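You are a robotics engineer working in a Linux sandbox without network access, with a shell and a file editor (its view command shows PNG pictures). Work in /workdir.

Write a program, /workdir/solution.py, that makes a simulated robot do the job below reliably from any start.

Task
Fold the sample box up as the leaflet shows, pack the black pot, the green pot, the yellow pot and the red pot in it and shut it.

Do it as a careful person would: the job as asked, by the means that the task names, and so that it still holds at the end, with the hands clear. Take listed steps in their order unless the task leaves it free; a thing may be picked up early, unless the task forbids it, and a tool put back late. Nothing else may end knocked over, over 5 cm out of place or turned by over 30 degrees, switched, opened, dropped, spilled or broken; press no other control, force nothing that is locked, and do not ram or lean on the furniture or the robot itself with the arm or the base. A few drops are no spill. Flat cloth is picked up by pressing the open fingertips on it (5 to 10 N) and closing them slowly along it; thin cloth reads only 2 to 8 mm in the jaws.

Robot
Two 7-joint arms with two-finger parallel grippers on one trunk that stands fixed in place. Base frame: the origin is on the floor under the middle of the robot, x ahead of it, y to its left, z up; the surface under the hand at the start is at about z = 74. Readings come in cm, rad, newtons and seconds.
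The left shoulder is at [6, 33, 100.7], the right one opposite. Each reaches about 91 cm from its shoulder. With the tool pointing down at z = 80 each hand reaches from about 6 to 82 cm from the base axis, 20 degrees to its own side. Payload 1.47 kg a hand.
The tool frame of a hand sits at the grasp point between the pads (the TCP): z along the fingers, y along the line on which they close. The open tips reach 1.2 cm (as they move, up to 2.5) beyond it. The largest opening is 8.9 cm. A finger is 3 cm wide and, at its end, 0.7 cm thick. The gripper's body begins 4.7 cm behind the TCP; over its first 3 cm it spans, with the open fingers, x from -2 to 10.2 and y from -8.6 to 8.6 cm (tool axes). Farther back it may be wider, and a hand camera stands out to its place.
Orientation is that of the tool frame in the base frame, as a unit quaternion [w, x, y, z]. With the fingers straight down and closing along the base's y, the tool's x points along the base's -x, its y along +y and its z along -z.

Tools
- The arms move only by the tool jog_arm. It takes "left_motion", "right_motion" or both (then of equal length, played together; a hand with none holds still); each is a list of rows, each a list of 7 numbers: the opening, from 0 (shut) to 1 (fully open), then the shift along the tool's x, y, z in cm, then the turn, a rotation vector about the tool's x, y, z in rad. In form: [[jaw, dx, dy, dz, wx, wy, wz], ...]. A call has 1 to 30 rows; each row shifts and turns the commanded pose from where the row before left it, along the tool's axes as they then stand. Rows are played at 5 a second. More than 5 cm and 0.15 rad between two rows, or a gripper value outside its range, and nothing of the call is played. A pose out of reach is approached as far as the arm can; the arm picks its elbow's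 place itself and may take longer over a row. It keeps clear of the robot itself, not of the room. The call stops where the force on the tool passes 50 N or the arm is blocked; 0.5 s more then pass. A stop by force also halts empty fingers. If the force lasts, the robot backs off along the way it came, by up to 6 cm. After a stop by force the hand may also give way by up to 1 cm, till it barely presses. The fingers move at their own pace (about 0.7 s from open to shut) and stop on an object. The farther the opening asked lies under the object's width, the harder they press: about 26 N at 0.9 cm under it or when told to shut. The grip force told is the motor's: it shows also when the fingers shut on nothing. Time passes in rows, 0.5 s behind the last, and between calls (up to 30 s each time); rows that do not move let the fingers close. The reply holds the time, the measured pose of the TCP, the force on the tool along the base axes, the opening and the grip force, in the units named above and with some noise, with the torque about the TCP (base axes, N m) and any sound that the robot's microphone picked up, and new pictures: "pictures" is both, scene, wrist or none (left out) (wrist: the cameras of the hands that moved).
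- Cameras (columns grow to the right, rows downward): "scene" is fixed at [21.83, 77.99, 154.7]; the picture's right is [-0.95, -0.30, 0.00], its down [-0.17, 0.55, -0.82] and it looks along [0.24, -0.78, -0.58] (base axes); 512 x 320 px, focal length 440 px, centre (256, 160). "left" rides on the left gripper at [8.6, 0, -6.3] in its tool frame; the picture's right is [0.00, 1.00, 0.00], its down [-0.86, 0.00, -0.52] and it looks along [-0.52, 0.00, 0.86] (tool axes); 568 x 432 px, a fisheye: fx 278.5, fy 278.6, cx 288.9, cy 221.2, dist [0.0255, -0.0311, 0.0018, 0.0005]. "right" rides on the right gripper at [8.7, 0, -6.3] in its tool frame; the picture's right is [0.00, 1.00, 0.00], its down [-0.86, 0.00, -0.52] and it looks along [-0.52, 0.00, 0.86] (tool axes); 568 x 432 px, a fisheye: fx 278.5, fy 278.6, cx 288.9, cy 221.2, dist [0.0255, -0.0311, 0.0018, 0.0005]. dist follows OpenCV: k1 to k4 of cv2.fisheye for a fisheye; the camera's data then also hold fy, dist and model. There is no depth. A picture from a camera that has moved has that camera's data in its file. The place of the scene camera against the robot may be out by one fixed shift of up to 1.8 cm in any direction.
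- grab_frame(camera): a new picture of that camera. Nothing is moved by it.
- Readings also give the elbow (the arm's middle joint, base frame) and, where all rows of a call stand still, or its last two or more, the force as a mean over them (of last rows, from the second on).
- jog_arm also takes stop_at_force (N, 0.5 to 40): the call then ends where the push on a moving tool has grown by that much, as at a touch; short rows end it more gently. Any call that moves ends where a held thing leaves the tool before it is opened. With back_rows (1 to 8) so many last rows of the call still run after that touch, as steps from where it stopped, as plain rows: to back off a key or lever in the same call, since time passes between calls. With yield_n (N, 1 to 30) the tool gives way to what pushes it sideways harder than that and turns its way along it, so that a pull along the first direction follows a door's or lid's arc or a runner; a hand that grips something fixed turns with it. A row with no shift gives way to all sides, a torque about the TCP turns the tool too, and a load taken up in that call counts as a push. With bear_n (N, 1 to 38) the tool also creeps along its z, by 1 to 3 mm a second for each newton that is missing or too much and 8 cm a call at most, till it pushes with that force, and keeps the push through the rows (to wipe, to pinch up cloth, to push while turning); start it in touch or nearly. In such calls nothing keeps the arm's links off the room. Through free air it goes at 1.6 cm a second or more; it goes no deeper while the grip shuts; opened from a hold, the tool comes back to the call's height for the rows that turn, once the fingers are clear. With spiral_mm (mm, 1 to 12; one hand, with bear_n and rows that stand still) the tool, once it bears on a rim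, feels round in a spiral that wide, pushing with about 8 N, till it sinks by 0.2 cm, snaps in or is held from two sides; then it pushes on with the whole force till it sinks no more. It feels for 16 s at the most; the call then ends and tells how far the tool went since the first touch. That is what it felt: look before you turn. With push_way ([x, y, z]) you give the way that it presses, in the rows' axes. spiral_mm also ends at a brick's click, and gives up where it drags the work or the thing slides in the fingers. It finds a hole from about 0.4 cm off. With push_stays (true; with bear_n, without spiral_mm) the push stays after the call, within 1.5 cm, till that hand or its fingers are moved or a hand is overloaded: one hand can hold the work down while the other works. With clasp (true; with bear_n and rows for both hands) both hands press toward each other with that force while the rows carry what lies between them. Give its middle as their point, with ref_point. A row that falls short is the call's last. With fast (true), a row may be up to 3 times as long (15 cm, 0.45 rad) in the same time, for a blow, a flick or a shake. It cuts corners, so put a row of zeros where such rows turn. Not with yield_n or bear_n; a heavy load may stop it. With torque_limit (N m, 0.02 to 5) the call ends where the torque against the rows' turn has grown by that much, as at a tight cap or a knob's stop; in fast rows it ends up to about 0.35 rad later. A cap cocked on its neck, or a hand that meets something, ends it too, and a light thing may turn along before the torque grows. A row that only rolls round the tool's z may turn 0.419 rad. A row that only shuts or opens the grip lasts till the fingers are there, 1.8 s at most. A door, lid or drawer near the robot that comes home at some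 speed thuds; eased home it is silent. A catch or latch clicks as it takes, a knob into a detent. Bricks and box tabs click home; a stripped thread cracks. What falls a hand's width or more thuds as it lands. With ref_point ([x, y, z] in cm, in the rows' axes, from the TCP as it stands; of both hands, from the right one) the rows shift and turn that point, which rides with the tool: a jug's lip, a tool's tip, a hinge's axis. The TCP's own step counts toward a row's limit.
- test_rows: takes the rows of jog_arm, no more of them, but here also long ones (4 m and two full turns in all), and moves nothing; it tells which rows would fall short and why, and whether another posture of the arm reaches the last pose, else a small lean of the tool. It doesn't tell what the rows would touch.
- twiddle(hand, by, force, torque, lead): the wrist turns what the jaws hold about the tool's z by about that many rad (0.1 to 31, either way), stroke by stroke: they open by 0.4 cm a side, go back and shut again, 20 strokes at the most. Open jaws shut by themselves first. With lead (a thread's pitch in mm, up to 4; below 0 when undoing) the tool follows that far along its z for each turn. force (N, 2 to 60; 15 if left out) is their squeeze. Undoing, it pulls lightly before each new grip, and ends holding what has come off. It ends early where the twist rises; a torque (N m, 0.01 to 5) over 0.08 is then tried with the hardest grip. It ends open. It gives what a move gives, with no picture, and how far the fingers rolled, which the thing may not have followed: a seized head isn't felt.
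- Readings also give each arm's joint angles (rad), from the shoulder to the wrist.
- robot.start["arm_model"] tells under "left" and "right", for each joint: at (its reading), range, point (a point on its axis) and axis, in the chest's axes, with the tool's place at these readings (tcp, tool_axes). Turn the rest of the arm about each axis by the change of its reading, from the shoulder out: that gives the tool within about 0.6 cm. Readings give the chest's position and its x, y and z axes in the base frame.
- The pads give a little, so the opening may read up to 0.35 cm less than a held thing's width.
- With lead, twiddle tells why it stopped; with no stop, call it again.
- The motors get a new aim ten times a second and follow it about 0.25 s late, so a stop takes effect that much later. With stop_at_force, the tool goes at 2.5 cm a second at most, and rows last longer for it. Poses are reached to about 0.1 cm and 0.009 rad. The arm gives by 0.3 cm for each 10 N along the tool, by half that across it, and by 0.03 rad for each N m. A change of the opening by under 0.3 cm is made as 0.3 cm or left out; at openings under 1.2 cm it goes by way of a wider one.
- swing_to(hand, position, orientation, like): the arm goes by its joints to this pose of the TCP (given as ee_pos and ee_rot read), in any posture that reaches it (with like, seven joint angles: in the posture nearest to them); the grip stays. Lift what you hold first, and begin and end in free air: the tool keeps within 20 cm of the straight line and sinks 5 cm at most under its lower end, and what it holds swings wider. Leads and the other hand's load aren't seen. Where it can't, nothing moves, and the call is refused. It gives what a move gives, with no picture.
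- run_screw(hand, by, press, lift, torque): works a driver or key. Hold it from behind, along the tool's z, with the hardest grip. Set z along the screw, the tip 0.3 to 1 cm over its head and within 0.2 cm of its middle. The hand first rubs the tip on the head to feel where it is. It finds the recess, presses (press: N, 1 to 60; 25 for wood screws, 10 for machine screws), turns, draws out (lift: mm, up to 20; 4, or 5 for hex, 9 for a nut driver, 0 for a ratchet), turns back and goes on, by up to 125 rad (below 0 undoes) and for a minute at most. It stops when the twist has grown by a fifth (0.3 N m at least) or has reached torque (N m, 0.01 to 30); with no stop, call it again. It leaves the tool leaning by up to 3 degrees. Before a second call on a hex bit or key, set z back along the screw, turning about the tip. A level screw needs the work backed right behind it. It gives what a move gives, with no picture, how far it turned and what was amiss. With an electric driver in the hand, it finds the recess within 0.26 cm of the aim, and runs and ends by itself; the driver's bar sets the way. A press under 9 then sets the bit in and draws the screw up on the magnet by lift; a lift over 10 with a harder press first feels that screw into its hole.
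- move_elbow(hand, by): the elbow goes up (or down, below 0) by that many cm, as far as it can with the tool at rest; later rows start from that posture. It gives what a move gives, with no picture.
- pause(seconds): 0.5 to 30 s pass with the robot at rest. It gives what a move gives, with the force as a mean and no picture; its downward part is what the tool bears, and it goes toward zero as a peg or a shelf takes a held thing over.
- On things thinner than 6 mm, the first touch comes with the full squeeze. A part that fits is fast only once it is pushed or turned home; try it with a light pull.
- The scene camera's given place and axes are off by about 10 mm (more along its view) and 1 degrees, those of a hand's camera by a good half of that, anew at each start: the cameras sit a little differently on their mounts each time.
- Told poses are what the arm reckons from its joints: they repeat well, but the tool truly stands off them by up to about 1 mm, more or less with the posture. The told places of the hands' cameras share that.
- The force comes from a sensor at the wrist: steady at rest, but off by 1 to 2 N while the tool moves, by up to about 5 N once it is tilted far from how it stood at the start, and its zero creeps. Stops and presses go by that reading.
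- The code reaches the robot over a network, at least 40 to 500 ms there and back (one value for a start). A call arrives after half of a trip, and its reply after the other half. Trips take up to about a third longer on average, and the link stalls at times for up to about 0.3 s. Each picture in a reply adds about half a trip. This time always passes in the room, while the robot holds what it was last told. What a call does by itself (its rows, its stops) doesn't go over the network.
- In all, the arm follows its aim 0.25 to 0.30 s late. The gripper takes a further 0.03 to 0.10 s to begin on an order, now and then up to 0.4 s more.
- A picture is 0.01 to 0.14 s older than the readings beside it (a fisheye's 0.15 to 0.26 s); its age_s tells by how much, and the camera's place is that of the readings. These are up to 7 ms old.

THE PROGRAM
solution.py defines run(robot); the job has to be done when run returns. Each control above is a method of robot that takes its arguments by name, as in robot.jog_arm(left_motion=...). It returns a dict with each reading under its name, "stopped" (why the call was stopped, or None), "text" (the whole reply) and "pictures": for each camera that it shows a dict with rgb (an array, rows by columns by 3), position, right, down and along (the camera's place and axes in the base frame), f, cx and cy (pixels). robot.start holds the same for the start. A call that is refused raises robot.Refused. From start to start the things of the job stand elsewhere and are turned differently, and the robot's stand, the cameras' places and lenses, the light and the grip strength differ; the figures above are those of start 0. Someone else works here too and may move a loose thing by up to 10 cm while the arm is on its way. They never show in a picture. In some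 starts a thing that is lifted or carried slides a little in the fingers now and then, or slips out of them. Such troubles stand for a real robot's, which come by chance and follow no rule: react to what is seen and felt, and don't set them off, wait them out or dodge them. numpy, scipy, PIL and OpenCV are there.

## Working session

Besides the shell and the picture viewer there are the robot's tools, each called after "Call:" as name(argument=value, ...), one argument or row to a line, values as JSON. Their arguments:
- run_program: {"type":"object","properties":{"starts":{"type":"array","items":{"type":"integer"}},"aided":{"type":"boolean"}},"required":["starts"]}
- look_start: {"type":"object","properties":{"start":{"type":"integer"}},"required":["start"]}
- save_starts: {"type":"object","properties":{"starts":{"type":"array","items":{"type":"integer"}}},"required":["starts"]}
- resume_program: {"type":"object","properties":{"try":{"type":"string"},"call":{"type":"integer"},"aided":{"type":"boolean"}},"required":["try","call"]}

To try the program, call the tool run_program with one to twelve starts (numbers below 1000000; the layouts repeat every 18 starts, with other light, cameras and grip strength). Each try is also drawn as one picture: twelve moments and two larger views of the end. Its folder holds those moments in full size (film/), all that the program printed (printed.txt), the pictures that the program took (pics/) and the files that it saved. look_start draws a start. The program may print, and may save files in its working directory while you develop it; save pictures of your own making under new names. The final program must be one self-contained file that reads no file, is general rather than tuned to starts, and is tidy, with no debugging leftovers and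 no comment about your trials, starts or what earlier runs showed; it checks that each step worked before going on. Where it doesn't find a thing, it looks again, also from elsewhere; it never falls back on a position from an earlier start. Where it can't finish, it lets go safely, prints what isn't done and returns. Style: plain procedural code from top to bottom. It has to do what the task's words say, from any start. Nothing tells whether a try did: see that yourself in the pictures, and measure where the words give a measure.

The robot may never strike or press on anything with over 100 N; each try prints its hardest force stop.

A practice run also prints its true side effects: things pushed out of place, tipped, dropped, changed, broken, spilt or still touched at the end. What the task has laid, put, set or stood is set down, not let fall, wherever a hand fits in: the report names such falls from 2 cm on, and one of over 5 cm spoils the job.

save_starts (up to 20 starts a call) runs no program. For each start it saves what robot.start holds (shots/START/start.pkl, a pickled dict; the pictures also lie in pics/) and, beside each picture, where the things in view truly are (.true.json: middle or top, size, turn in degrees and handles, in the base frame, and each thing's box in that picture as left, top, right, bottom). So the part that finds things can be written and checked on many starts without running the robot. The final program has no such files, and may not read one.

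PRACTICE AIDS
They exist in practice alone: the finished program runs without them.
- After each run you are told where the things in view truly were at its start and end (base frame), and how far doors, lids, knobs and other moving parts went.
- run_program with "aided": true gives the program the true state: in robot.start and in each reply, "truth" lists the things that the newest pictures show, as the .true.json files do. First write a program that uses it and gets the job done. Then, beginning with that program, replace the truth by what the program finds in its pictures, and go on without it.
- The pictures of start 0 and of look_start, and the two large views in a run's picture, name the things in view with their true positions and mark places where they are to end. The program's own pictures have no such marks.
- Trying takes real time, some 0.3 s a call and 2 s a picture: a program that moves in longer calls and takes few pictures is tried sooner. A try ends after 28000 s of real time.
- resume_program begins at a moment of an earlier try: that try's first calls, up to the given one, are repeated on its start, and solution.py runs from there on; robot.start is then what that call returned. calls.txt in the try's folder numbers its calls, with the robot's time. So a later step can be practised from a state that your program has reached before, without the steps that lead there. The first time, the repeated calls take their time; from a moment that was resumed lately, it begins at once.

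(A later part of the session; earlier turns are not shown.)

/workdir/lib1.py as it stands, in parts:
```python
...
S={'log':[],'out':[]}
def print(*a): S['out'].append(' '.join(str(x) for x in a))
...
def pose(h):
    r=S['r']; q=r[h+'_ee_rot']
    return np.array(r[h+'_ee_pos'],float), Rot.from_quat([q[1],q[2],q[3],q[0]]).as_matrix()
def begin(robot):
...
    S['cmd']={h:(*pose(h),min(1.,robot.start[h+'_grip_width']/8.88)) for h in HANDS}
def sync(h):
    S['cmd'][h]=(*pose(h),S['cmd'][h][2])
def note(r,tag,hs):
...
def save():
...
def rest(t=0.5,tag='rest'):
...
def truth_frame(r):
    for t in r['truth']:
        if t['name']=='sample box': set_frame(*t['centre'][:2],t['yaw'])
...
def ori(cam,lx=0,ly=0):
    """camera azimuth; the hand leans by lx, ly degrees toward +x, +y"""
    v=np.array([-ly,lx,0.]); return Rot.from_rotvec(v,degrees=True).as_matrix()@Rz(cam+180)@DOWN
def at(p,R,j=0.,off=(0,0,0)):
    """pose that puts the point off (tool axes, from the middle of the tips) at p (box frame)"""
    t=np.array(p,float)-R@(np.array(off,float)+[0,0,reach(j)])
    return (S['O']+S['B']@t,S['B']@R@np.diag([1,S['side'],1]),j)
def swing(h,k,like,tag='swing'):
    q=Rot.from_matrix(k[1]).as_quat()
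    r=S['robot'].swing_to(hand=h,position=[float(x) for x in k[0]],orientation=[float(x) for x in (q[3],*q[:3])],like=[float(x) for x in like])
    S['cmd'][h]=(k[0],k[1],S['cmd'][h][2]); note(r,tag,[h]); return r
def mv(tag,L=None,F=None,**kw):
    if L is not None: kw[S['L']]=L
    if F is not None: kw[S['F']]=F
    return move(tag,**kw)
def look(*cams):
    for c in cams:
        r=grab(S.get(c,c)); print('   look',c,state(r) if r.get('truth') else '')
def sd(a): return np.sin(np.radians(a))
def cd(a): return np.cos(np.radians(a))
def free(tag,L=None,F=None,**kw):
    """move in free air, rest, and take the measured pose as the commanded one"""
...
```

View /workdir/tmp/a.png

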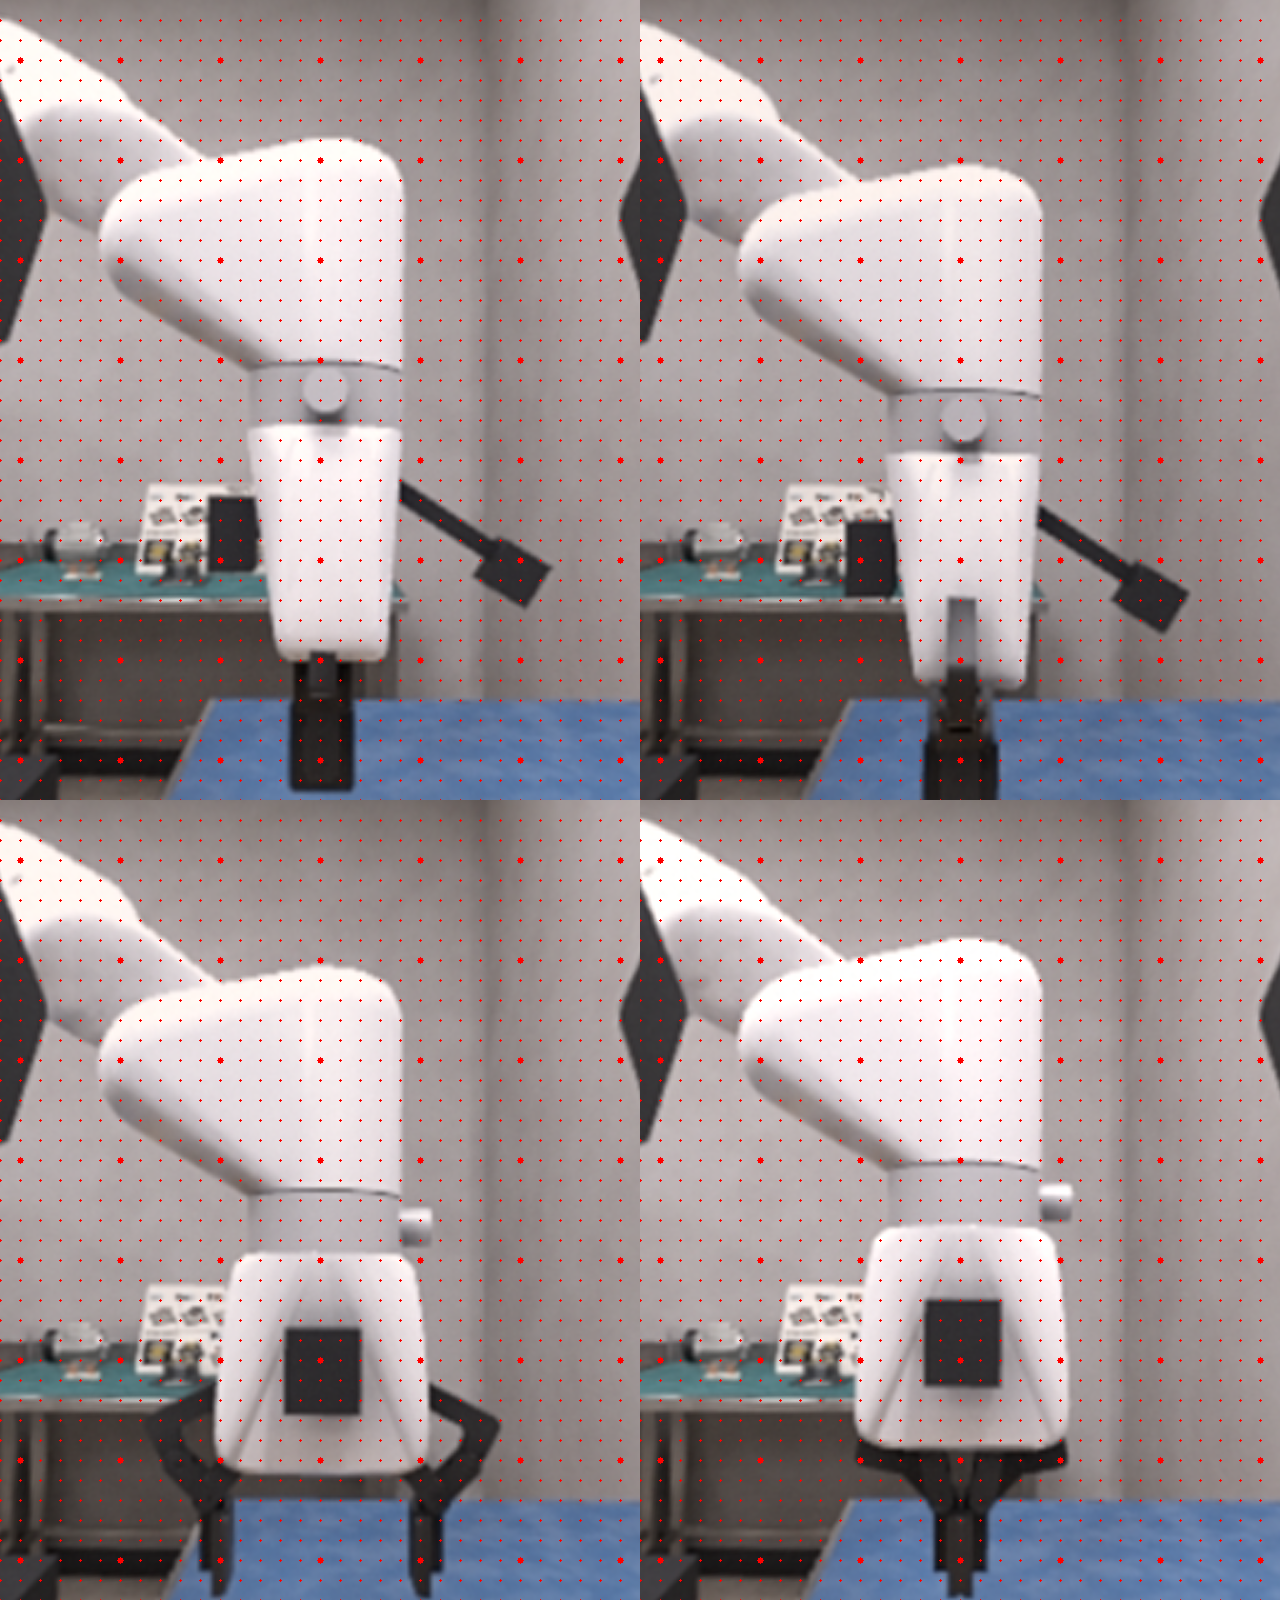

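```bash
cd /workdir; ls; cat lib1.py; cat pr.sh; cat mont.py; cat cam.py
```

```text
cam.py
lib0.py
lib1.py
mont.py
pics
pr.sh
runs
shots
solution.py
start0
tmp
import numpy as np, cv2, pickle, re
from scipy.spatial.transform import Rotation as Rot
S={'log':[],'out':[]}
def print(*a): S['out'].append(' '.join(str(x) for x in a))
HANDS=('left','right')
DOWN=np.array([[-1,0,0],[0,1,0],[0,0,-1.]])
def Rz(a): return Rot.from_euler('z',a,degrees=True).as_matrix()
def Ry(a): return Rot.from_euler('y',a,degrees=True).as_matrix()
def Rx(a): return Rot.from_euler('x',a,degrees=True).as_matrix()
def pose(h):
    r=S['r']; q=r[h+'_ee_rot']
    return np.array(r[h+'_ee_pos'],float), Rot.from_quat([q[1],q[2],q[3],q[0]]).as_matrix()
def begin(robot):
    S['O']=np.zeros(3); S['B']=np.eye(3); S['side']=1; S['robot']=robot; S['r']=robot.start; S['n']=0
    S['cmd']={h:(*pose(h),min(1.,robot.start[h+'_grip_width']/8.88)) for h in HANDS}
def sync(h):
    S['cmd'][h]=(*pose(h),S['cmd'][h][2])
def note(r,tag,hs):
    S['r']=r; S['n']+=1
    s=f"{S['n']} t={r['clock']} {tag}"
    for h in hs:
        p,R=pose(h); c=S['cmd'][h]
        s+=f" | {h[0]} tip={np.round(tip(h),2).tolist()} e={np.round(p-c[0],2).tolist()} {np.degrees(Rot.from_matrix(R.T@c[1]).magnitude()):.1f} F={r[h+'_force']} w={r[h+'_grip_width']} q={np.round(r[h+'_joint angles'],1).tolist()}"
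    if r['stopped']: s+=' STOP '+str(r['stopped'])[11:80]
    for l in r['text'].split('\n'):
        if not any(l.startswith(k) for k in ('left_','right_','chest','clock','stopped in')) and 'joints allow' not in l: s+=' ## '+l
    if r.get('truth') and r.get('pictures'): s+=' '+state(r)
    print(s)
    S['log'].append((tag,{k:v for k,v in r.items()},dict(S['cmd'])))
def save():
    pickle.dump(S['log'],open('log.pkl','wb')); open('out.txt','w').write('\n'.join(S['out']))
def move(tag='',step=4.,turn=0.14,**kw):
    """left/right: a list of key poses (p,R,jaw)"""
    keys={h:kw.pop(h) for h in HANDS if h in kw}
    keys={h:(k if isinstance(k,list) else [k]) for h,k in keys.items()}
    rows={h:[] for h in keys}; cur={h:S['cmd'][h] for h in keys}; way={h:[] for h in keys}
    for i in range(max(len(k) for k in keys.values())):
        n=1; goal={}
        for h,k in keys.items():
            p,R,j=k[min(i,len(k)-1)]; p=np.array(p,float); p0,R0,j0=cur[h]
            w=Rot.from_matrix(R0.T@R).as_rotvec(); goal[h]=(p,R,j,w)
            n=max(n,int(np.ceil(np.linalg.norm(p-p0)/step-1e-6)),int(np.ceil(np.linalg.norm(w)/turn-1e-6)))
        for h in keys:
            p,R,j,w=goal[h]; p0,Rc,j0=cur[h]
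            for m in range(n):
                rows[h].append([float(x) for x in [j,*(Rc.T@(p-p0)/n),*(w/n)]]); Rc=Rc@Rot.from_rotvec(w/n).as_matrix()
                way[h].append((p0+(p-p0)*(m+1)/n,Rc,j))
            cur[h]=(p,R,j)
    S['last']=list(keys)[-1]; N=len(next(iter(rows.values()))); pics=kw.pop('pictures',None)
    for a in range(0,N,30):
        extra={'pictures':pics} if pics and a+30>=N else {}
        r=S['robot'].jog_arm(**{h+'_motion':rows[h][a:a+30] for h in rows},**kw,**extra)
        S['r']=r; m=re.search(r'in row (\d+)',r['stopped'] or '')
        for h in rows:
            before=S['cmd'][h]; S['cmd'][h]=way[h][min(a+29,N-1)]
            if m and 'as far along' in r['stopped']:
                k=a+int(m.group(1))-1; A=way[h][k-1] if k>a else before; Bk=way[h][k]; d=Bk[0]-A[0]
                if d@d>1e-8:
                    u=(pose(h)[0]-A[0])@d/(d@d)
                    S['cmd'][h]=(A[0]+u*d,A[1]@Rot.from_rotvec(u*Rot.from_matrix(A[1].T@Bk[1]).as_rotvec()).as_matrix(),Bk[2])
                else: S['cmd'][h]=Bk
            elif r['stopped'] or 'bear_n' in kw or 'yield_n' in kw: sync(h)
        note(r,tag,list(rows))
        if r['stopped']: break
    return r
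def rest(t=0.5,tag='rest'):
    r=S['robot'].pause(seconds=t); note(r,tag,[S.get('last','right')]); return r
def grab(c):
    r=S['robot'].grab_frame(camera=c); S['log'].append(('grab',dict(r),dict(S['cmd']))); return r
def hinges(r):
    return {t['name'][11:]:t['now'] for t in r.get('truth',[]) if 'now' in t} 

AB={'right side':'sR','left side':'sL','right front ear':'eRF','left front ear':'eLF','right back ear':'eRB','left back ear':'eLB','front wall':'fw','wall top':'wt','inner wall':'iw','back wall':'bw','lid':'lid','lid flap':'flap','right lid wing':'wR','left lid wing':'wL'}
def state(r):
    H=hinges(r); s=' '.join(f'{a}={H[n]:.0f}' for n,a in AB.items() if n in H and abs(H[n])>0.7)
    for t in r['truth']:
        if t['name']=='sample box': s+=f" box={np.round(S['B'].T@(np.array(t['centre'])-S['O']),1).tolist()},{t['yaw']},{t['tilt']}"
    return s
def set_frame(x,y,yaw):
    side=1 if np.cos(np.radians(yaw))>0 else -1
    S['side']=side; S['O']=np.array([x,y,74.]); S['B']=Rz(yaw)@np.diag([side,1,1])
    S['L'],S['F']=HANDS if side>0 else HANDS[::-1]
def truth_frame(r):
    for t in r['truth']:
        if t['name']=='sample box': set_frame(*t['centre'][:2],t['yaw'])
def reach(j): return 2.52-5.5+np.sqrt(5.5**2-((j*8.89-1.8)/2)**2)
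def tip(h):
    p,R=pose(h); return S['B'].T@(p+R[:,2]*reach(min(1,S['r'][h+'_grip_width']/8.89))-S['O'])
def ori(cam,lx=0,ly=0):
    """camera azimuth; the hand leans by lx, ly degrees toward +x, +y"""
    v=np.array([-ly,lx,0.]); return Rot.from_rotvec(v,degrees=True).as_matrix()@Rz(cam+180)@DOWN
def at(p,R,j=0.,off=(0,0,0)):
    """pose that puts the point off (tool axes, from the middle of the tips) at p (box frame)"""
    t=np.array(p,float)-R@(np.array(off,float)+[0,0,reach(j)])
    return (S['O']+S['B']@t,S['B']@R@np.diag([1,S['side'],1]),j)
def swing(h,k,like,tag='swing'):
    q=Rot.from_matrix(k[1]).as_quat()
    r=S['robot'].swing_to(hand=h,position=[float(x) for x in k[0]],orientation=[float(x) for x in (q[3],*q[:3])],like=[float(x) for x in like])
    S['cmd'][h]=(k[0],k[1],S['cmd'][h][2]); note(r,tag,[h]); return r
def mv(tag,L=None,F=None,**kw):
    if L is not None: kw[S['L']]=L
    if F is not None: kw[S['F']]=F
    return move(tag,**kw)
def look(*cams):
    for c in cams:
        r=grab(S.get(c,c)); print('   look',c,state(r) if r.get('truth') else '')
def sd(a): return np.sin(np.radians(a))
def cd(a): return np.cos(np.radians(a))
def free(tag,L=None,F=None,**kw):
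    """move in free air, rest, and take the measured pose as the commanded one"""
    ks={}
    for n,k in (('L',L),('F',F)):
        if k is not None:
            k=k if isinstance(k,list) else [k]; ks[n]=k+[k[-1]]*2
    r=mv(tag,**ks,**kw)
    for n in ks:
        h=S[n]; p,R=pose(h)
        if np.linalg.norm(p-S['cmd'][h][0])>.1 or Rot.from_matrix(R.T@S['cmd'][h][1]).magnitude()>.01: sync(h)
    return r
def truth(r=None):
    for t in (r or S['log'][-1][1])['truth']:
        if t['name']=='sample box': return S['B'].T@(np.array(t['centre'])-S['O'])
#!/bin/bash
# pr.sh run [from] [to]
d=$(ls -d runs/$(printf %03d $1)_* | head -1)
sed -n "${2:-1},${3:-\$}p" $d/out.txt | sed -E 's/ q=\[[^]]*\]//g; s/, /,/g; s/\| l [^|]*\| r/| r/' | cut -c1-${W:-230}
import sys,glob
from PIL import Image, ImageDraw
def mont(fs,cols=3,out='tmp/a.png',s=1.,crop=None):
    ims=[Image.open(f).convert('RGB') for f in fs]
    if crop: ims=[i.crop(crop) for i in ims]
    w=int(max(i.width for i in ims)*s);h=int(max(i.height for i in ims)*s)
    W=Image.new('RGB',(w*cols,h*((len(ims)+cols-1)//cols)))
    for j,(im,f) in enumerate(zip(ims,fs)):
        im=im.resize((int(im.width*s),int(im.height*s)),Image.LANCZOS); ImageDraw.Draw(im).text((3,3),f.split('/')[-1][:-4],fill=(255,255,0))
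        W.paste(im,((j%cols)*w,(j//cols)*h))
    W.save(out)
if __name__=='__main__':
    d=sorted(glob.glob(f'runs/{int(sys.argv[1]):03d}_*'))[0]
    fs=[f for f in sorted(glob.glob(d+'/pics/*.png')) if not f.split('/')[-1].startswith('000')]
    fs=eval('fs['+sys.argv[2]+']') if ':' in sys.argv[2] else [fs[int(i)] for i in sys.argv[2].split(',')]
    print(len(fs)); mont(fs,int(sys.argv[3]),s=float(sys.argv[4]),crop=eval(sys.argv[5]) if len(sys.argv)>5 else None)
import numpy as np, cv2
def project(c,P):
    P=np.asarray(P,float); d=P-c['position']
    x,y,z=d@c['right'],d@c['down'],d@c['along']
    if c.get('model')=='fisheye':
        r=np.hypot(x,y)+1e-9; t=np.arctan2(r,z); k=c['dist']; t2=t*t
        s=t*(1+t2*(k[0]+t2*(k[1]+t2*(k[2]+t2*k[3]))))/r
        return np.stack([c['cx']+c['f']*s*x,c['cy']+c['fy']*s*y],-1)
    return np.stack([c['cx']+c['f']*x/z,c['cy']+c['f']*y/z],-1)
def rect(c,xs,ys,z,o=(0,0),yaw=0):
    X,Y=np.meshgrid(xs,ys,indexing='ij'); a=np.radians(yaw)
    P=np.stack([o[0]+np.cos(a)*X-np.sin(a)*Y,o[1]+np.sin(a)*X+np.cos(a)*Y,X*0+z],-1)
    uv=project(c,P).astype(np.float32)
    return cv2.remap(c['rgb'],uv[...,0],uv[...,1],cv2.INTER_CUBIC)
```

```bash
cd /workdir; sed -n '/^def run/,$p' solution.py; ls shots/6 shots/6/pics; ls runs 2>/dev/null | tail -3
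```

```text
def run(robot):
  try:
    begin(robot); truth_frame(robot.start); L,F=S['L'],S['F']
    swing(L,at([0,24,28],ori(90,0,59),0),[-0.2,-0.2,0.3,2.5,1.2,1.2,1.0]); swing(F,at([0,-8,14],ori(0),0),[0.2,0.1,0.4,2.0,0,1.0,0.6])
    free('a',L=at([0,16,32],ori(90,0,59),1),F=at([0,-8,14],ori(0),0)); look('L')
    free('a',F=at([0,-8,14],ori(0),1)); rest(); look('L')
    free('a',F=at([0,-8,14],ori(-90),1)); look('L')
    free('a',F=at([0,-8,14],ori(-90),0)); rest(); look('L')
  finally: save()
shots/6:
pics
start.pkl

shots/6/pics:
000_left.json
000_left.png
000_left.true.json
000_right.json
000_right.png
000_right.true.json
000_scene.json
000_scene.png
000_scene.true.json
011_start6
012_start6
013_start6
```

View /workdir/start0/pics/000_scene.png

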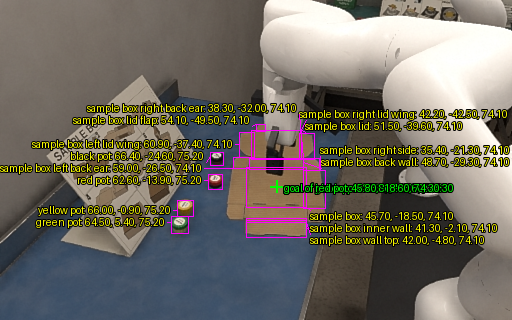

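```bash
cd /workdir; cat shots/6/pics/000_scene.true.json | python3 -c "
import json,sys
d=json.load(sys.stdin)
for t in (d if isinstance(d,list) else d.get('things',d)): print(t)
" | cut -c1-420; python3 - <<'E'
import pickle
s=pickle.load(open('shots/6/start.pkl','rb'))
print(s.keys()); print(s['arm_model'])
E
ls runs; ls tmp
```

```text
{'name': 'sample box', 'centre': [43.3, 0.1, 74.1], 'size': [16.3, 17.3, 0.3], 'yaw': 0.0, 'tilt': 0, 'foot_top_z': [74.0, 74.3], 'box': [187, 148, 282, 220]}
{'name': 'black pot', 'centre': [64.6, 12.4, 75.2], 'size': [4.0, 4.0, 2.5], 'yaw': 44.0, 'tilt': 0, 'foot_top_z': [74.0, 76.5], 'box': [304, 117, 322, 135]}
{'name': 'sample box inside', 'top': [43.3, 0.3, 74.3], 'size': [13.6, 13.6], 'yaw': 0.0}
{'name': 'green pot', 'centre': [66.7, -5.2, 75.2], 'size': [4.0, 4.0, 2.5], 'yaw': 45.0, 'tilt': 0, 'foot_top_z': [74.0, 76.5], 'box': [340, 166, 361, 188]}
{'name': 'yellow pot', 'centre': [63.0, -26.1, 75.2], 'size': [4.0, 4.0, 2.5], 'yaw': 1.0, 'tilt': 0, 'foot_top_z': [74.0, 76.5], 'box': [364, 251, 390, 279]}
{'name': 'red pot', 'centre': [66.8, -14.3, 75.2], 'size': [4.0, 4.0, 2.5], 'yaw': 59.0, 'tilt': 0, 'foot_top_z': [74.0, 76.5], 'box': [357, 198, 380, 221]}
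{'name': 'sample box inner wall', 'centre': [43.3, -16.9, 74.1], 'handles': [[43.3, -18.6, 74.1]], 'moves': 'turns', 'axis': [-1.0, 0.0, 0.0], 'pivot': [43.3, -14.3, 74.1], 'now': -0.0, 'shut_open': [90.0, 0.0], 'box': [204, 228, 295, 267]}
{'name': 'sample box wall top', 'centre': [43.3, -14.0, 74.1], 'moves': 'turns', 'axis': [-1.0, 0.0, 0.0], 'pivot': [43.3, -13.7, 74.1], 'now': -0.0, 'shut_open': [90.0, 0.0], 'box': [203, 225, 288, 243]}
{'name': 'sample box front wall', 'centre': [43.3, -11.1, 74.1], 'moves': 'turns', 'axis': [-1.0, 0.0, 0.0], 'pivot': [43.3, -8.6, 74.1], 'now': -0.0, 'shut_open': [90.0, 0.0], 'box': [198, 205, 290, 242]}
{'name': 'sample box left front ear', 'centre': [32.6, -11.1, 74.1], 'handles': [[33.6, -13.4, 74.1]], 'moves': 'turns', 'axis': [-1.0, 0.0, 0.0], 'pivot': [32.5, -8.2, 74.1], 'now': -0.0, 'shut_open': [90.0, 0.0], 'box': [172, 218, 200, 248]}
{'name': 'sample box right front ear', 'centre': [54.0, -11.2, 74.1], 'handles': [[53.5, -13.4, 74.1]], 'moves': 'turns', 'axis': [-1.0, 0.0, 0.0], 'pivot': [54.1, -8.2, 74.1], 'now': -0.0, 'shut_open': [90.0, 0.0], 'box': [283, 200, 312, 228]}
{'name': 'sample box left back ear', 'centre': [32.6, 11.3, 74.1], 'handles': [[33.7, 13.5, 74.1]], 'moves': 'turns', 'axis': [1.0, 0.0, 0.0], 'pivot': [32.6, 8.5, 74.1], 'now': 0.0, 'shut_open': [90.0, 0.0], 'box': [164, 143, 186, 163]}
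{'name': 'sample box back wall', 'centre': [43.3, 11.3, 74.1], 'moves': 'turns', 'axis': [1.0, 0.0, 0.0], 'pivot': [43.3, 8.8, 74.1], 'now': -0.0, 'shut_open': [90.0, 0.0], 'box': [185, 136, 261, 159]}
{'name': 'sample box left lid wing', 'centre': [33.7, 22.4, 74.1], 'handles': [[32.2, 23.6, 74.1]], 'moves': 'turns', 'axis': [0.0, 1.0, 0.0], 'pivot': [35.7, 22.1, 74.1], 'now': 0.0, 'shut_open': [90.0, 0.0], 'box': [164, 105, 187, 143]}
{'name': 'sample box lid', 'centre': [43.4, 22.0, 74.1], 'moves': 'turns', 'axis': [1.0, 0.0, 0.0], 'pivot': [43.4, 13.9, 74.1], 'now': 0.0, 'shut_open': [90.0, 0.0], 'box': [180, 98, 242, 144]}
{'name': 'sample box left side', 'centre': [32.6, 0.1, 74.1], 'moves': 'turns', 'axis': [0.0, 1.0, 0.0], 'pivot': [35.2, 0.1, 74.1], 'now': -0.0, 'shut_open': [90.0, 0.0], 'box': [164, 160, 198, 223]}
dict_keys(['stopped', 'text', 'clock', 'left_ee_pos', 'left_ee_rot', 'left_force', 'left_moment', 'left_grip_width', 'left_gripper_force', 'left_joint angles', 'left_elbow', 'right_ee_pos', 'right_ee_rot', 'right_force', 'right_moment', 'right_grip_width', 'right_gripper_force', 'right_joint angles', 'right_elbow', 'chest position', 'chest axes', 'pictures', 'arm_model'])
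{'left': {'at': [1.05941, -0.36617, -0.37751, 2.07328, -0.13404, 1.41005, -2.41588], 'range': [[-3.05433, 3.05433], [-2.02458, 2.05949], [-3.05433, 3.05433], [-0.05236, 3.15905], [-3.05433, 3.05433], [-1.65806, 3.10669], [-3.05433, 3.05433]], 'point': [[6.0, 33.0, 0.0], [6.0, 33.0, 0.0], [0.86, 42.15, 27.36], [4.78, 39.12, 29.1], [31.67, 16.64, 31.28], [31.67, 16.64, 31.28], [37.37, 11.58, 21.6]], 'axis': [[0.0, 0.0, -1.0], [0.872, 0.4895, 0.0], [0.1753, -0.3122, -0.9337], [0.6422, 0.7551, -0.132], [-0.7384, 0.6556, 0.158], [0.6639, 0.7478, 0.0001], [-0.0016, 0.0014, 1.0]], 'slides': [False, False, False, False, False, False, False], 'tcp': [37.39, 11.56, 6.62], 'tool_axes': [[-1.0, 0.0003, -0.0016], [0.0003, 1.0, -0.0014], [0.0016, -0.0014, -1.0]]}, 'right': {'at': [1.44566, -0.50597, -0.85905, 2.10836, -0.38275, 1.39295, -2.41711], 'range': [[-3.05433, 3.05433], [-2.02458, 2.05949], [-3.05433, 3.05433], [-0.05236, 3.15905], [-3.05433, 3.05433], [-1.65806, 3.10669], [-3.05433, 3.05433]], 'point': [[6.0, -33.0, 0.0], [6.0, -33.0, 0.0], [4.23, -47.09, 25.63], [8.54, -44.61, 27.29], [36.67, -23.61, 28.34], [36.67, -23.61, 28.34], [42.37, -18.57, 18.65]], 'axis': [[0.0, 0.0, 1.0], [-0.9922, 0.1249, 0.0], [-0.0605, -0.4809, 0.8747], [-0.5654, 0.7387, 0.367], [0.7376, 0.6519, -0.1759], [-0.6624, 0.7492, -0.0007], [0.0012, 0.0001, -1.0]], 'slides': [False, False, False, False, False, False, False], 'tcp': [42.39, -18.57, 3.67], 'tool_axes': [[-1.0, 0.0005, -0.0012], [0.0005, 1.0, 0.0001], [0.0012, 0.0001, -1.0]]}}
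002_start1
003_start6
004_start6
005_start6
006_start6
007_start6
008_start6
009_start6
010_start6
011_start6
012_start6
013_start6
a.png
b.png
scenes0.png
scenes1.png
```

```bash
cd /workdir; cat >> lib1.py <<'E'
HOME=[0.2,0.1,0.4,2.0,0,1.0,0.6]
def press(n,p,R,j=0.,force=25,down=2.):
    h=S[n]; p=np.array(p,float)
    mv('touch',**{n:at(p+[0,0,-1],R,j)},stop_at_force=3,step=.5)
    r=S['robot'].jog_arm(**{h+'_motion':[[j,0,0,0,0,0,0]]*5},bear_n=force,push_stays=True,push_way=[float(x) for x in pose(h)[1].T@[0,0,-1]])
    S['r']=r; sync(h); note(r,'press',[h])
def up(n,dz):
    p,R,j=S['cmd'][S[n]]; return (p+[0,0,dz],R,j)
def support(R,d,j=0.):
    """the corner of the shut pads' ends that leads along d (tool axes)"""
    t=R.T@np.array(d,float)
    return np.array([1.5*np.clip(t[0]*20,-1,1),.45*np.clip(t[1]*20,-1,1),0])
def lift(n,hinge,out,width,R,pre=.85,z0=-.7,upto=45):
    hinge=np.array([*hinge,0.]); out=np.array([*out,0.]); Z=np.array([0,0,1.]); off=support(R,-out)
    P=lambda d,z:at(hinge+out*d+Z*z,R,0,off)
    mv('lift0',**{n:[P(width+.4,-.15)]*2+[P(width,-.2)]+[P(width-pre,z0)]*4},step=1)
    mv('lift1',**{n:[P(width*cd(a)-pre,z0+width*sd(a)) for a in np.linspace(0,upto,16)[1:]]})
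def fold(n,hinge,out,r,angles,Rs,hold=0):
    hinge=np.array([*hinge,.15]); out=np.array([*out,0.]); Z=np.array([0,0,1.]); ks=[]
    for a,R in zip(angles,Rs):
        u=out*cd(a)+Z*sd(a); nn=out*sd(a)-Z*cd(a)
        ks.append(at(hinge+r*u+.15*nn,R,0,support(R,-nn)))
    mv('fold',**{n:ks+[ks[-1]]*2})
    if hold: rest(hold)
E
cat lib1.py > solution.py; cat >> solution.py <<'E'
def side(s,W,H):
    w=1 if W=='L' else -1
    Rw=ori(30*w if s<0 else 0); Rh=ori(-30*w,-10*s,-15*w); out=np.array([s,0.]); off=support(Rw,[-s,0,0])
    a=at([s*13.55,0,9],Rw,0,off); b=at([s*13.55,0,1.5],Rw,0,off)
    free('over',**{W:[a,b],H:[at([-3.5*s,0,9],Rh),at([-3.5*s,0,1.5],Rh)]})
    press(H,[-3.5*s,0,0.3],Rh)
    lift(W,(8.15*s,0),out,5.,Rw); look('scene')
    A=np.arange(48,139,6); Rs=[ori(30*w*(s<0),0,w*min(15,(a-48)*.4)) for a in A]
    fold(W,(8.15*s,0),out,3.6,A,Rs,hold=6); look('scene')
    fold(W,(8.15*s,0),out,3.6,[120,100,80,65],[Rs[-1]]*4)
    mv('off',**{W:up(W,7),H:up(H,9)}); look('scene')
def ear(n,s,e,R,amax=157,z=1.3,r=3.6):
    hinge=np.array([s*8.3,e*8.32,z]); ks=[]
    for a in [-12,0,*np.linspace(0,amax,17)[1:]]:
        u=np.array([-s*sd(a),e*cd(a),0]); nn=np.array([s*cd(a),e*sd(a),0]); t=R.T@nn
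        ks.append(hinge+r*u+nn*(.15+1.5*abs(t[0])+.6*abs(t[1])))
    ks[0]=ks[0]+[s*.5,0,0]
    free('ear0',**{n:[at(ks[0]+[0,0,6],R),at(ks[0],R)]})
    mv('ear',**{n:[at(k,R) for k in ks[1:]+[ks[-1]]*3]}); look(n)
    mv('ear2',**{n:[at(k,R) for k in (ks[-3],ks[-5],ks[-7],ks[-9],ks[-10],ks[-10]+[0,0,6.5])]}); look(n)
def run(robot):
  try:
    begin(robot); truth_frame(robot.start); L,F=S['L'],S['F']
    swing(L,at([0,18,20],ori(0),0),HOME); swing(F,at([0,-18,20],ori(0),0),HOME)
    side(1,'F','L')
    mv('sw',L=at([0,14,12],ori(30,0,15)),F=at([0,-14,12],ori(-30,0,-15)))
    side(-1,'L','F')
    R=ori(0)
    mv('sw',L=at([0,14,12],ori(30,0,15)),F=at([0,-14,12],ori(-30,0,-15)))
    free('over',F=[at([0,-9,8],R,.55),at([0,-9,1.5],R,.55)]); press('F',[0,-9,.3],R,.55)
    for s in (1,-1): ear('L',s,1,ori(0,0,10))
  finally: save()
E
```

```text
(no output)
```

Call:
run_program(
  starts=[6],
  aided=true,
)

```text
start 6: the program ran to its end; ended at 91 s after 41 calls; force stops 1, the hardest at 50 N; side effects: sb box is still touched; sb box front is still touched; picture: runs/014_start6/film.png
truly, at the start (base frame, cm): sample box middle [43.3, 0.1, 74.1], turned 0.0 degrees; black pot middle [64.6, 12.4, 75.2], turned 44.0 degrees; sample box inside top [43.3, 0.3, 74.3], turned 0.0 degrees; green pot middle [66.7, -5.2, 75.2], turned 45.0 degrees; yellow pot middle [63.0, -26.1, 75.2], turned 1.0 degrees; red pot middle [66.8, -14.3, 75.2], turned 59.0 degrees; sample box inner wall middle [43.3, -16.9, 74.1], turned to -0.0 degrees (shut 90.0, open 0.0); sample box wall top middle [43.3, -14.0, 74.1], turned to -0.0 degrees (shut 90.0, open 0.0); sample box front wall middle [43.3, -11.1, 74.1], turned to -0.0 degrees (shut 90.0, open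 0.0); sample box left front ear middle [32.6, -11.1, 74.1], turned to -0.0 degrees (shut 90.0, open 0.0); sample box right front ear middle [54.0, -11.2, 74.1], turned to -0.0 degrees (shut 90.0, open 0.0); sample box left back ear middle [32.6, 11.3, 74.1], turned to 0.0 degrees (shut 90.0, open 0.0); sample box back wall middle [43.3, 11.3, 74.1], turned to -0.0 degrees (shut 90.0, open 0.0); sample box left lid wing middle [33.7, 22.4, 74.1], turned to 0.0 degrees (shut 90.0, open 0.0); sample box lid middle [43.4, 22.0, 74.1], turned to 0.0 degrees (shut 90.0, open 0.0); sample box left side middle [32.6, 0.1, 74.1], turned to -0.0 degrees (shut 90.0, open 0.0)
truly, at the end (base frame, cm): sample box middle [45.3, 0.2, 74.1], turned -1.0 degrees; black pot middle [64.6, 12.4, 75.2], turned 44.0 degrees; sample box inside top [45.3, 0.3, 74.3], turned -1.0 degrees; green pot middle [66.7, -5.2, 75.2], turned 45.0 degrees; yellow pot middle [63.0, -26.1, 75.2], turned 1.0 degrees; red pot middle [66.8, -14.3, 75.2], turned 59.0 degrees; sample box front wall middle [45.1, -11.1, 74.1], turned to -0.1 degrees (shut 90.0, open 0.0); sample box wall top middle [45.0, -13.9, 74.1], turned to 0.5 degrees (shut 90.0, open 0.0); sample box inner wall middle [45.0, -16.8, 74.2], turned to -0.0 degrees (shut 90.0, open 0.0); sample box left front ear middle [34.4, -10.9, 74.2], turned to 0.2 degrees (shut 90.0, open 0.0); sample box left back ear middle [34.8, 11.6, 74.2], turned to 0.1 degrees (shut 90.0, open 0.0); sample box right front ear middle [55.2, -11.3, 75.8], turned to -0.0 degrees (shut 90.0, open 0.0); sample box back wall middle [45.5, 11.4, 74.1], turned to 0.0 degrees (shut 90.0, open 0.0); sample box left side middle [34.6, 0.4, 74.2], turned to 0.9 degrees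 (shut 90.0, open 0.0); sample box right side middle [55.4, 0.0, 75.9], turned to 41.8 degrees (shut 90.0, open 0.0); sample box left lid wing middle [36.1, 22.6, 74.1], turned to 0.0 degrees (shut 90.0, open 0.0)
truly, parts that move: sample box inner wall turns from 90 (shut) to 0 (open) degrees: -0 at the start, -0 to -0 on the way, -0 at the end; sample box wall top turns from 90 (shut) to 0 (open) degrees: -0 at the start, -0 to 0.5 on the way, 0.5 at the end; sample box front wall turns from 90 (shut) to 0 (open) degrees: -0 at the start, -0.1 to 0.5 on the way, -0.1 at the end; sample box left front ear turns from 90 (shut) to 0 (open) degrees: -0 at the start, -0 to 0.2 on the way, 0.2 at the end; sample box right front ear turns from 90 (shut) to 0 (open) degrees: -0 at the start, -0 to -0 on the way, -0 at the end; sample box left back ear turns from 90 (shut) to 0 (open) degrees: 0 at the start, 0 to 0.1 on the way, 0.1 at the end; sample box back wall turns from 90 (shut) to 0 (open) degrees: -0 at the start, -0 to 1.3 on the way, 0 at the end; sample box left lid wing turns from 90 (shut) to 0 (open) degrees: 0 at the start, 0 to 0 on the way, 0 at the end
```

```bash
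cd /workdir; W=260 ./pr.sh 14
```

```text
1 t=3.9 swing | l tip=[-0.02,18.02,21.25] e=[-0.02,0.02,0.03] 0.1 F=[-0.2,0.2,0.1] w=8.89
2 t=8.0 swing | r tip=[-0.01,-17.99,21.19] e=[-0.01,0.01,-0.03] 0.3 F=[-0.2,0.0,0.1] w=8.89
3 t=10.9 over | r tip=[15.05,-0.02,1.46] e=[0.0,-0.01,-0.04] 0.3 F=[0.1,0.2,0.7] w=0.0
4 t=12.4 touch | l tip=[-3.51,-0.03,0.49] e=[-0.01,-0.04,0.0] 0.2 F=[-0.3,0.2,1.6] w=0.0 STOP row 4 (left hand): the force on the tool changed by as much as was as
5 t=14.1 press | l tip=[-3.48,-0.06,0.38] e=[0.0,0.0,0.0] 0.0 F=[-7.9,8.8,25.6] w=0.0
6 t=16.4 lift0 | r tip=[14.73,-0.04,0.03] e=[0.87,-0.05,0.72] 1.6 F=[12.8,1.5,4.3] w=0.0
7 t=20.1 lift1 | r tip=[13.35,-0.1,3.6] e=[0.95,-0.11,0.76] 1.6 F=[12.5,0.5,5.6] w=0.0
   look scene sR=44 box=[0.0,0.0,0.1],0.0,0
8 t=24.7 fold | r tip=[7.31,0.33,2.93] e=[0.21,-0.09,0.15] 0.5 F=[2.6,-2.1,4.2] w=0.0
9 t=31.4 rest | r tip=[7.27,0.34,2.89] e=[0.18,-0.08,0.11] 0.4 F=[2.5,-1.9,3.4] w=0.0
   look scene sR=134 box=[0.0,-0.1,0.1],0.0,0
10 t=33.6 fold | r tip=[11.21,-0.36,3.2] e=[-0.1,0.09,-0.03] 0.3 F=[0.2,0.4,0.6] w=0.0
11 t=34.9 off | r tip=[11.28,-0.45,10.22] e=[-0.03,-0.0,-0.01] 0.4 F=[0.1,-0.6,0.2] w=0.0
   look scene sR=78 box=[0.0,-0.1,0.1],0.0,0
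12 t=37.0 sw | r tip=[-0.07,-13.98,11.97] e=[-0.07,0.02,-0.03] 0.1 F=[0.5,-0.3,0.2] w=0.0
13 t=39.7 over | r tip=[3.49,0.05,1.44] e=[-0.01,0.06,-0.06] 0.2 F=[0.5,-0.3,0.3] w=0.0
14 t=41.1 touch | r tip=[3.54,0.05,0.74] e=[0.04,0.06,0.0] 0.2 F=[0.2,-0.3,1.1] w=0.0 STOP row 4 (right hand): the force on the tool changed by as much as was a
15 t=42.8 press | r tip=[3.61,0.11,0.63] e=[0.0,0.0,0.0] 0.0 F=[-7.4,-6.0,24.2] w=0.0
16 t=44.6 lift0 | l tip=[-14.6,-0.56,0.1] e=[0.0,0.0,0.0] 0.0 F=[-1.0,0.8,2.3] w=0.0 STOP row 6 (left hand): the force on the tool passed its limit at 50 N (th ## stops so far: 1,the hardest at 50 N
17 t=48.4 lift1 | l tip=[-12.87,-0.26,2.59] e=[-0.49,0.1,-0.24] 0.7 F=[-8.3,0.4,-0.9] w=0.0 ## stops so far: 1,the hardest at 50 N
   look scene sR=78 sL=8 bw=1 box=[1.6,0.0,0.8],-1.0,5
18 t=52.9 fold | l tip=[-7.14,-0.32,2.69] e=[-0.03,0.04,-0.08] 0.4 F=[-0.2,0.3,0.2] w=0.0 ## stops so far: 1,the hardest at 50 N
19 t=59.6 rest | l tip=[-7.14,-0.32,2.69] e=[-0.03,0.04,-0.08] 0.4 F=[-0.3,0.3,0.0] w=0.0 ## stops so far: 1,the hardest at 50 N
   look scene sR=78 sL=1 box=[2.0,0.1,0.1],-1.0,0
20 t=61.8 fold | l tip=[-11.4,-0.23,3.4] e=[-0.06,0.13,-0.05] 0.4 F=[-0.2,0.1,0.1] w=0.0 ## stops so far: 1,the hardest at 50 N
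21 t=63.1 off | r tip=[3.71,0.12,9.65] e=[0.09,0.01,0.02] 0.2 F=[0.6,-0.1,0.7] w=0.0 ## stops so far: 1,the hardest at 50 N
   look scene sR=78 sL=1 box=[2.0,0.1,0.1],-1.0,0
22 t=65.0 sw | r tip=[0.05,-14.01,11.95] e=[0.05,-0.02,-0.05] 0.2 F=[0.4,-0.6,1.0] w=0.0 ## stops so far: 1,the hardest at 50 N
23 t=67.6 over | r tip=[0.01,-8.94,1.43] e=[0.01,0.06,-0.07] 0.2 F=[0.2,-0.4,0.6] w=4.88 ## stops so far: 1,the hardest at 50 N
24 t=69.2 touch | r tip=[0.1,-8.9,0.31] e=[0.1,0.1,0.0] 0.2 F=[0.0,-0.2,1.0] w=4.88 STOP row 5 (right hand): the force on the tool changed by as much as was a ## stops so far: 1,the hardest at 50 N
25 t=70.9 press | r tip=[0.1,-8.86,0.23] e=[0.0,0.0,0.0] 0.0 F=[-8.4,-3.3,25.5] w=5.07 ## stops so far: 1,the hardest at 50 N
26 t=73.2 ear0 | l tip=[11.25,11.5,1.24] e=[-0.01,0.04,-0.06] 0.4 F=[-0.3,-0.2,1.9] w=0.0 ## stops so far: 1,the hardest at 50 N
27 t=78.0 ear | l tip=[5.15,5.75,1.22] e=[-0.12,0.06,-0.08] 0.2 F=[-0.3,0.2,-0.2] w=0.0 ## stops so far: 1,the hardest at 50 N
   look L sR=42 sL=1 eRB=-2 box=[2.0,0.1,0.1],-1.0,0
28 t=81.1 ear2 | l tip=[5.4,10.9,7.62] e=[0.0,0.12,-0.18] 0.2 F=[0.0,0.4,-0.2] w=0.0 ## stops so far: 1,the hardest at 50 N
   look L sR=42 sL=1 eRB=-2 box=[2.0,0.1,0.1],-1.0,0
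29 t=83.9 ear0 | l tip=[-11.29,11.6,1.19] e=[-0.04,0.13,-0.11] 0.2 F=[-0.2,0.1,-0.2] w=0.0 ## stops so far: 1,the hardest at 50 N
30 t=88.6 ear | l tip=[-5.22,5.66,1.31] e=[0.05,-0.03,0.01] 0.2 F=[-0.2,0.5,-0.1] w=0.0 ## stops so far: 1,the hardest at 50 N
   look L sR=42 sL=1 box=[2.0,0.1,0.1],-1.0,0
31 t=91.0 ear2 | l tip=[-5.36,10.81,7.78] e=[0.04,0.03,-0.02] 0.3 F=[-0.2,0.3,-0.2] w=0.0 ## stops so far: 1,the hardest at 50 N
   look L sR=42 sL=1 box=[2.0,0.1,0.1],-1.0,0
```

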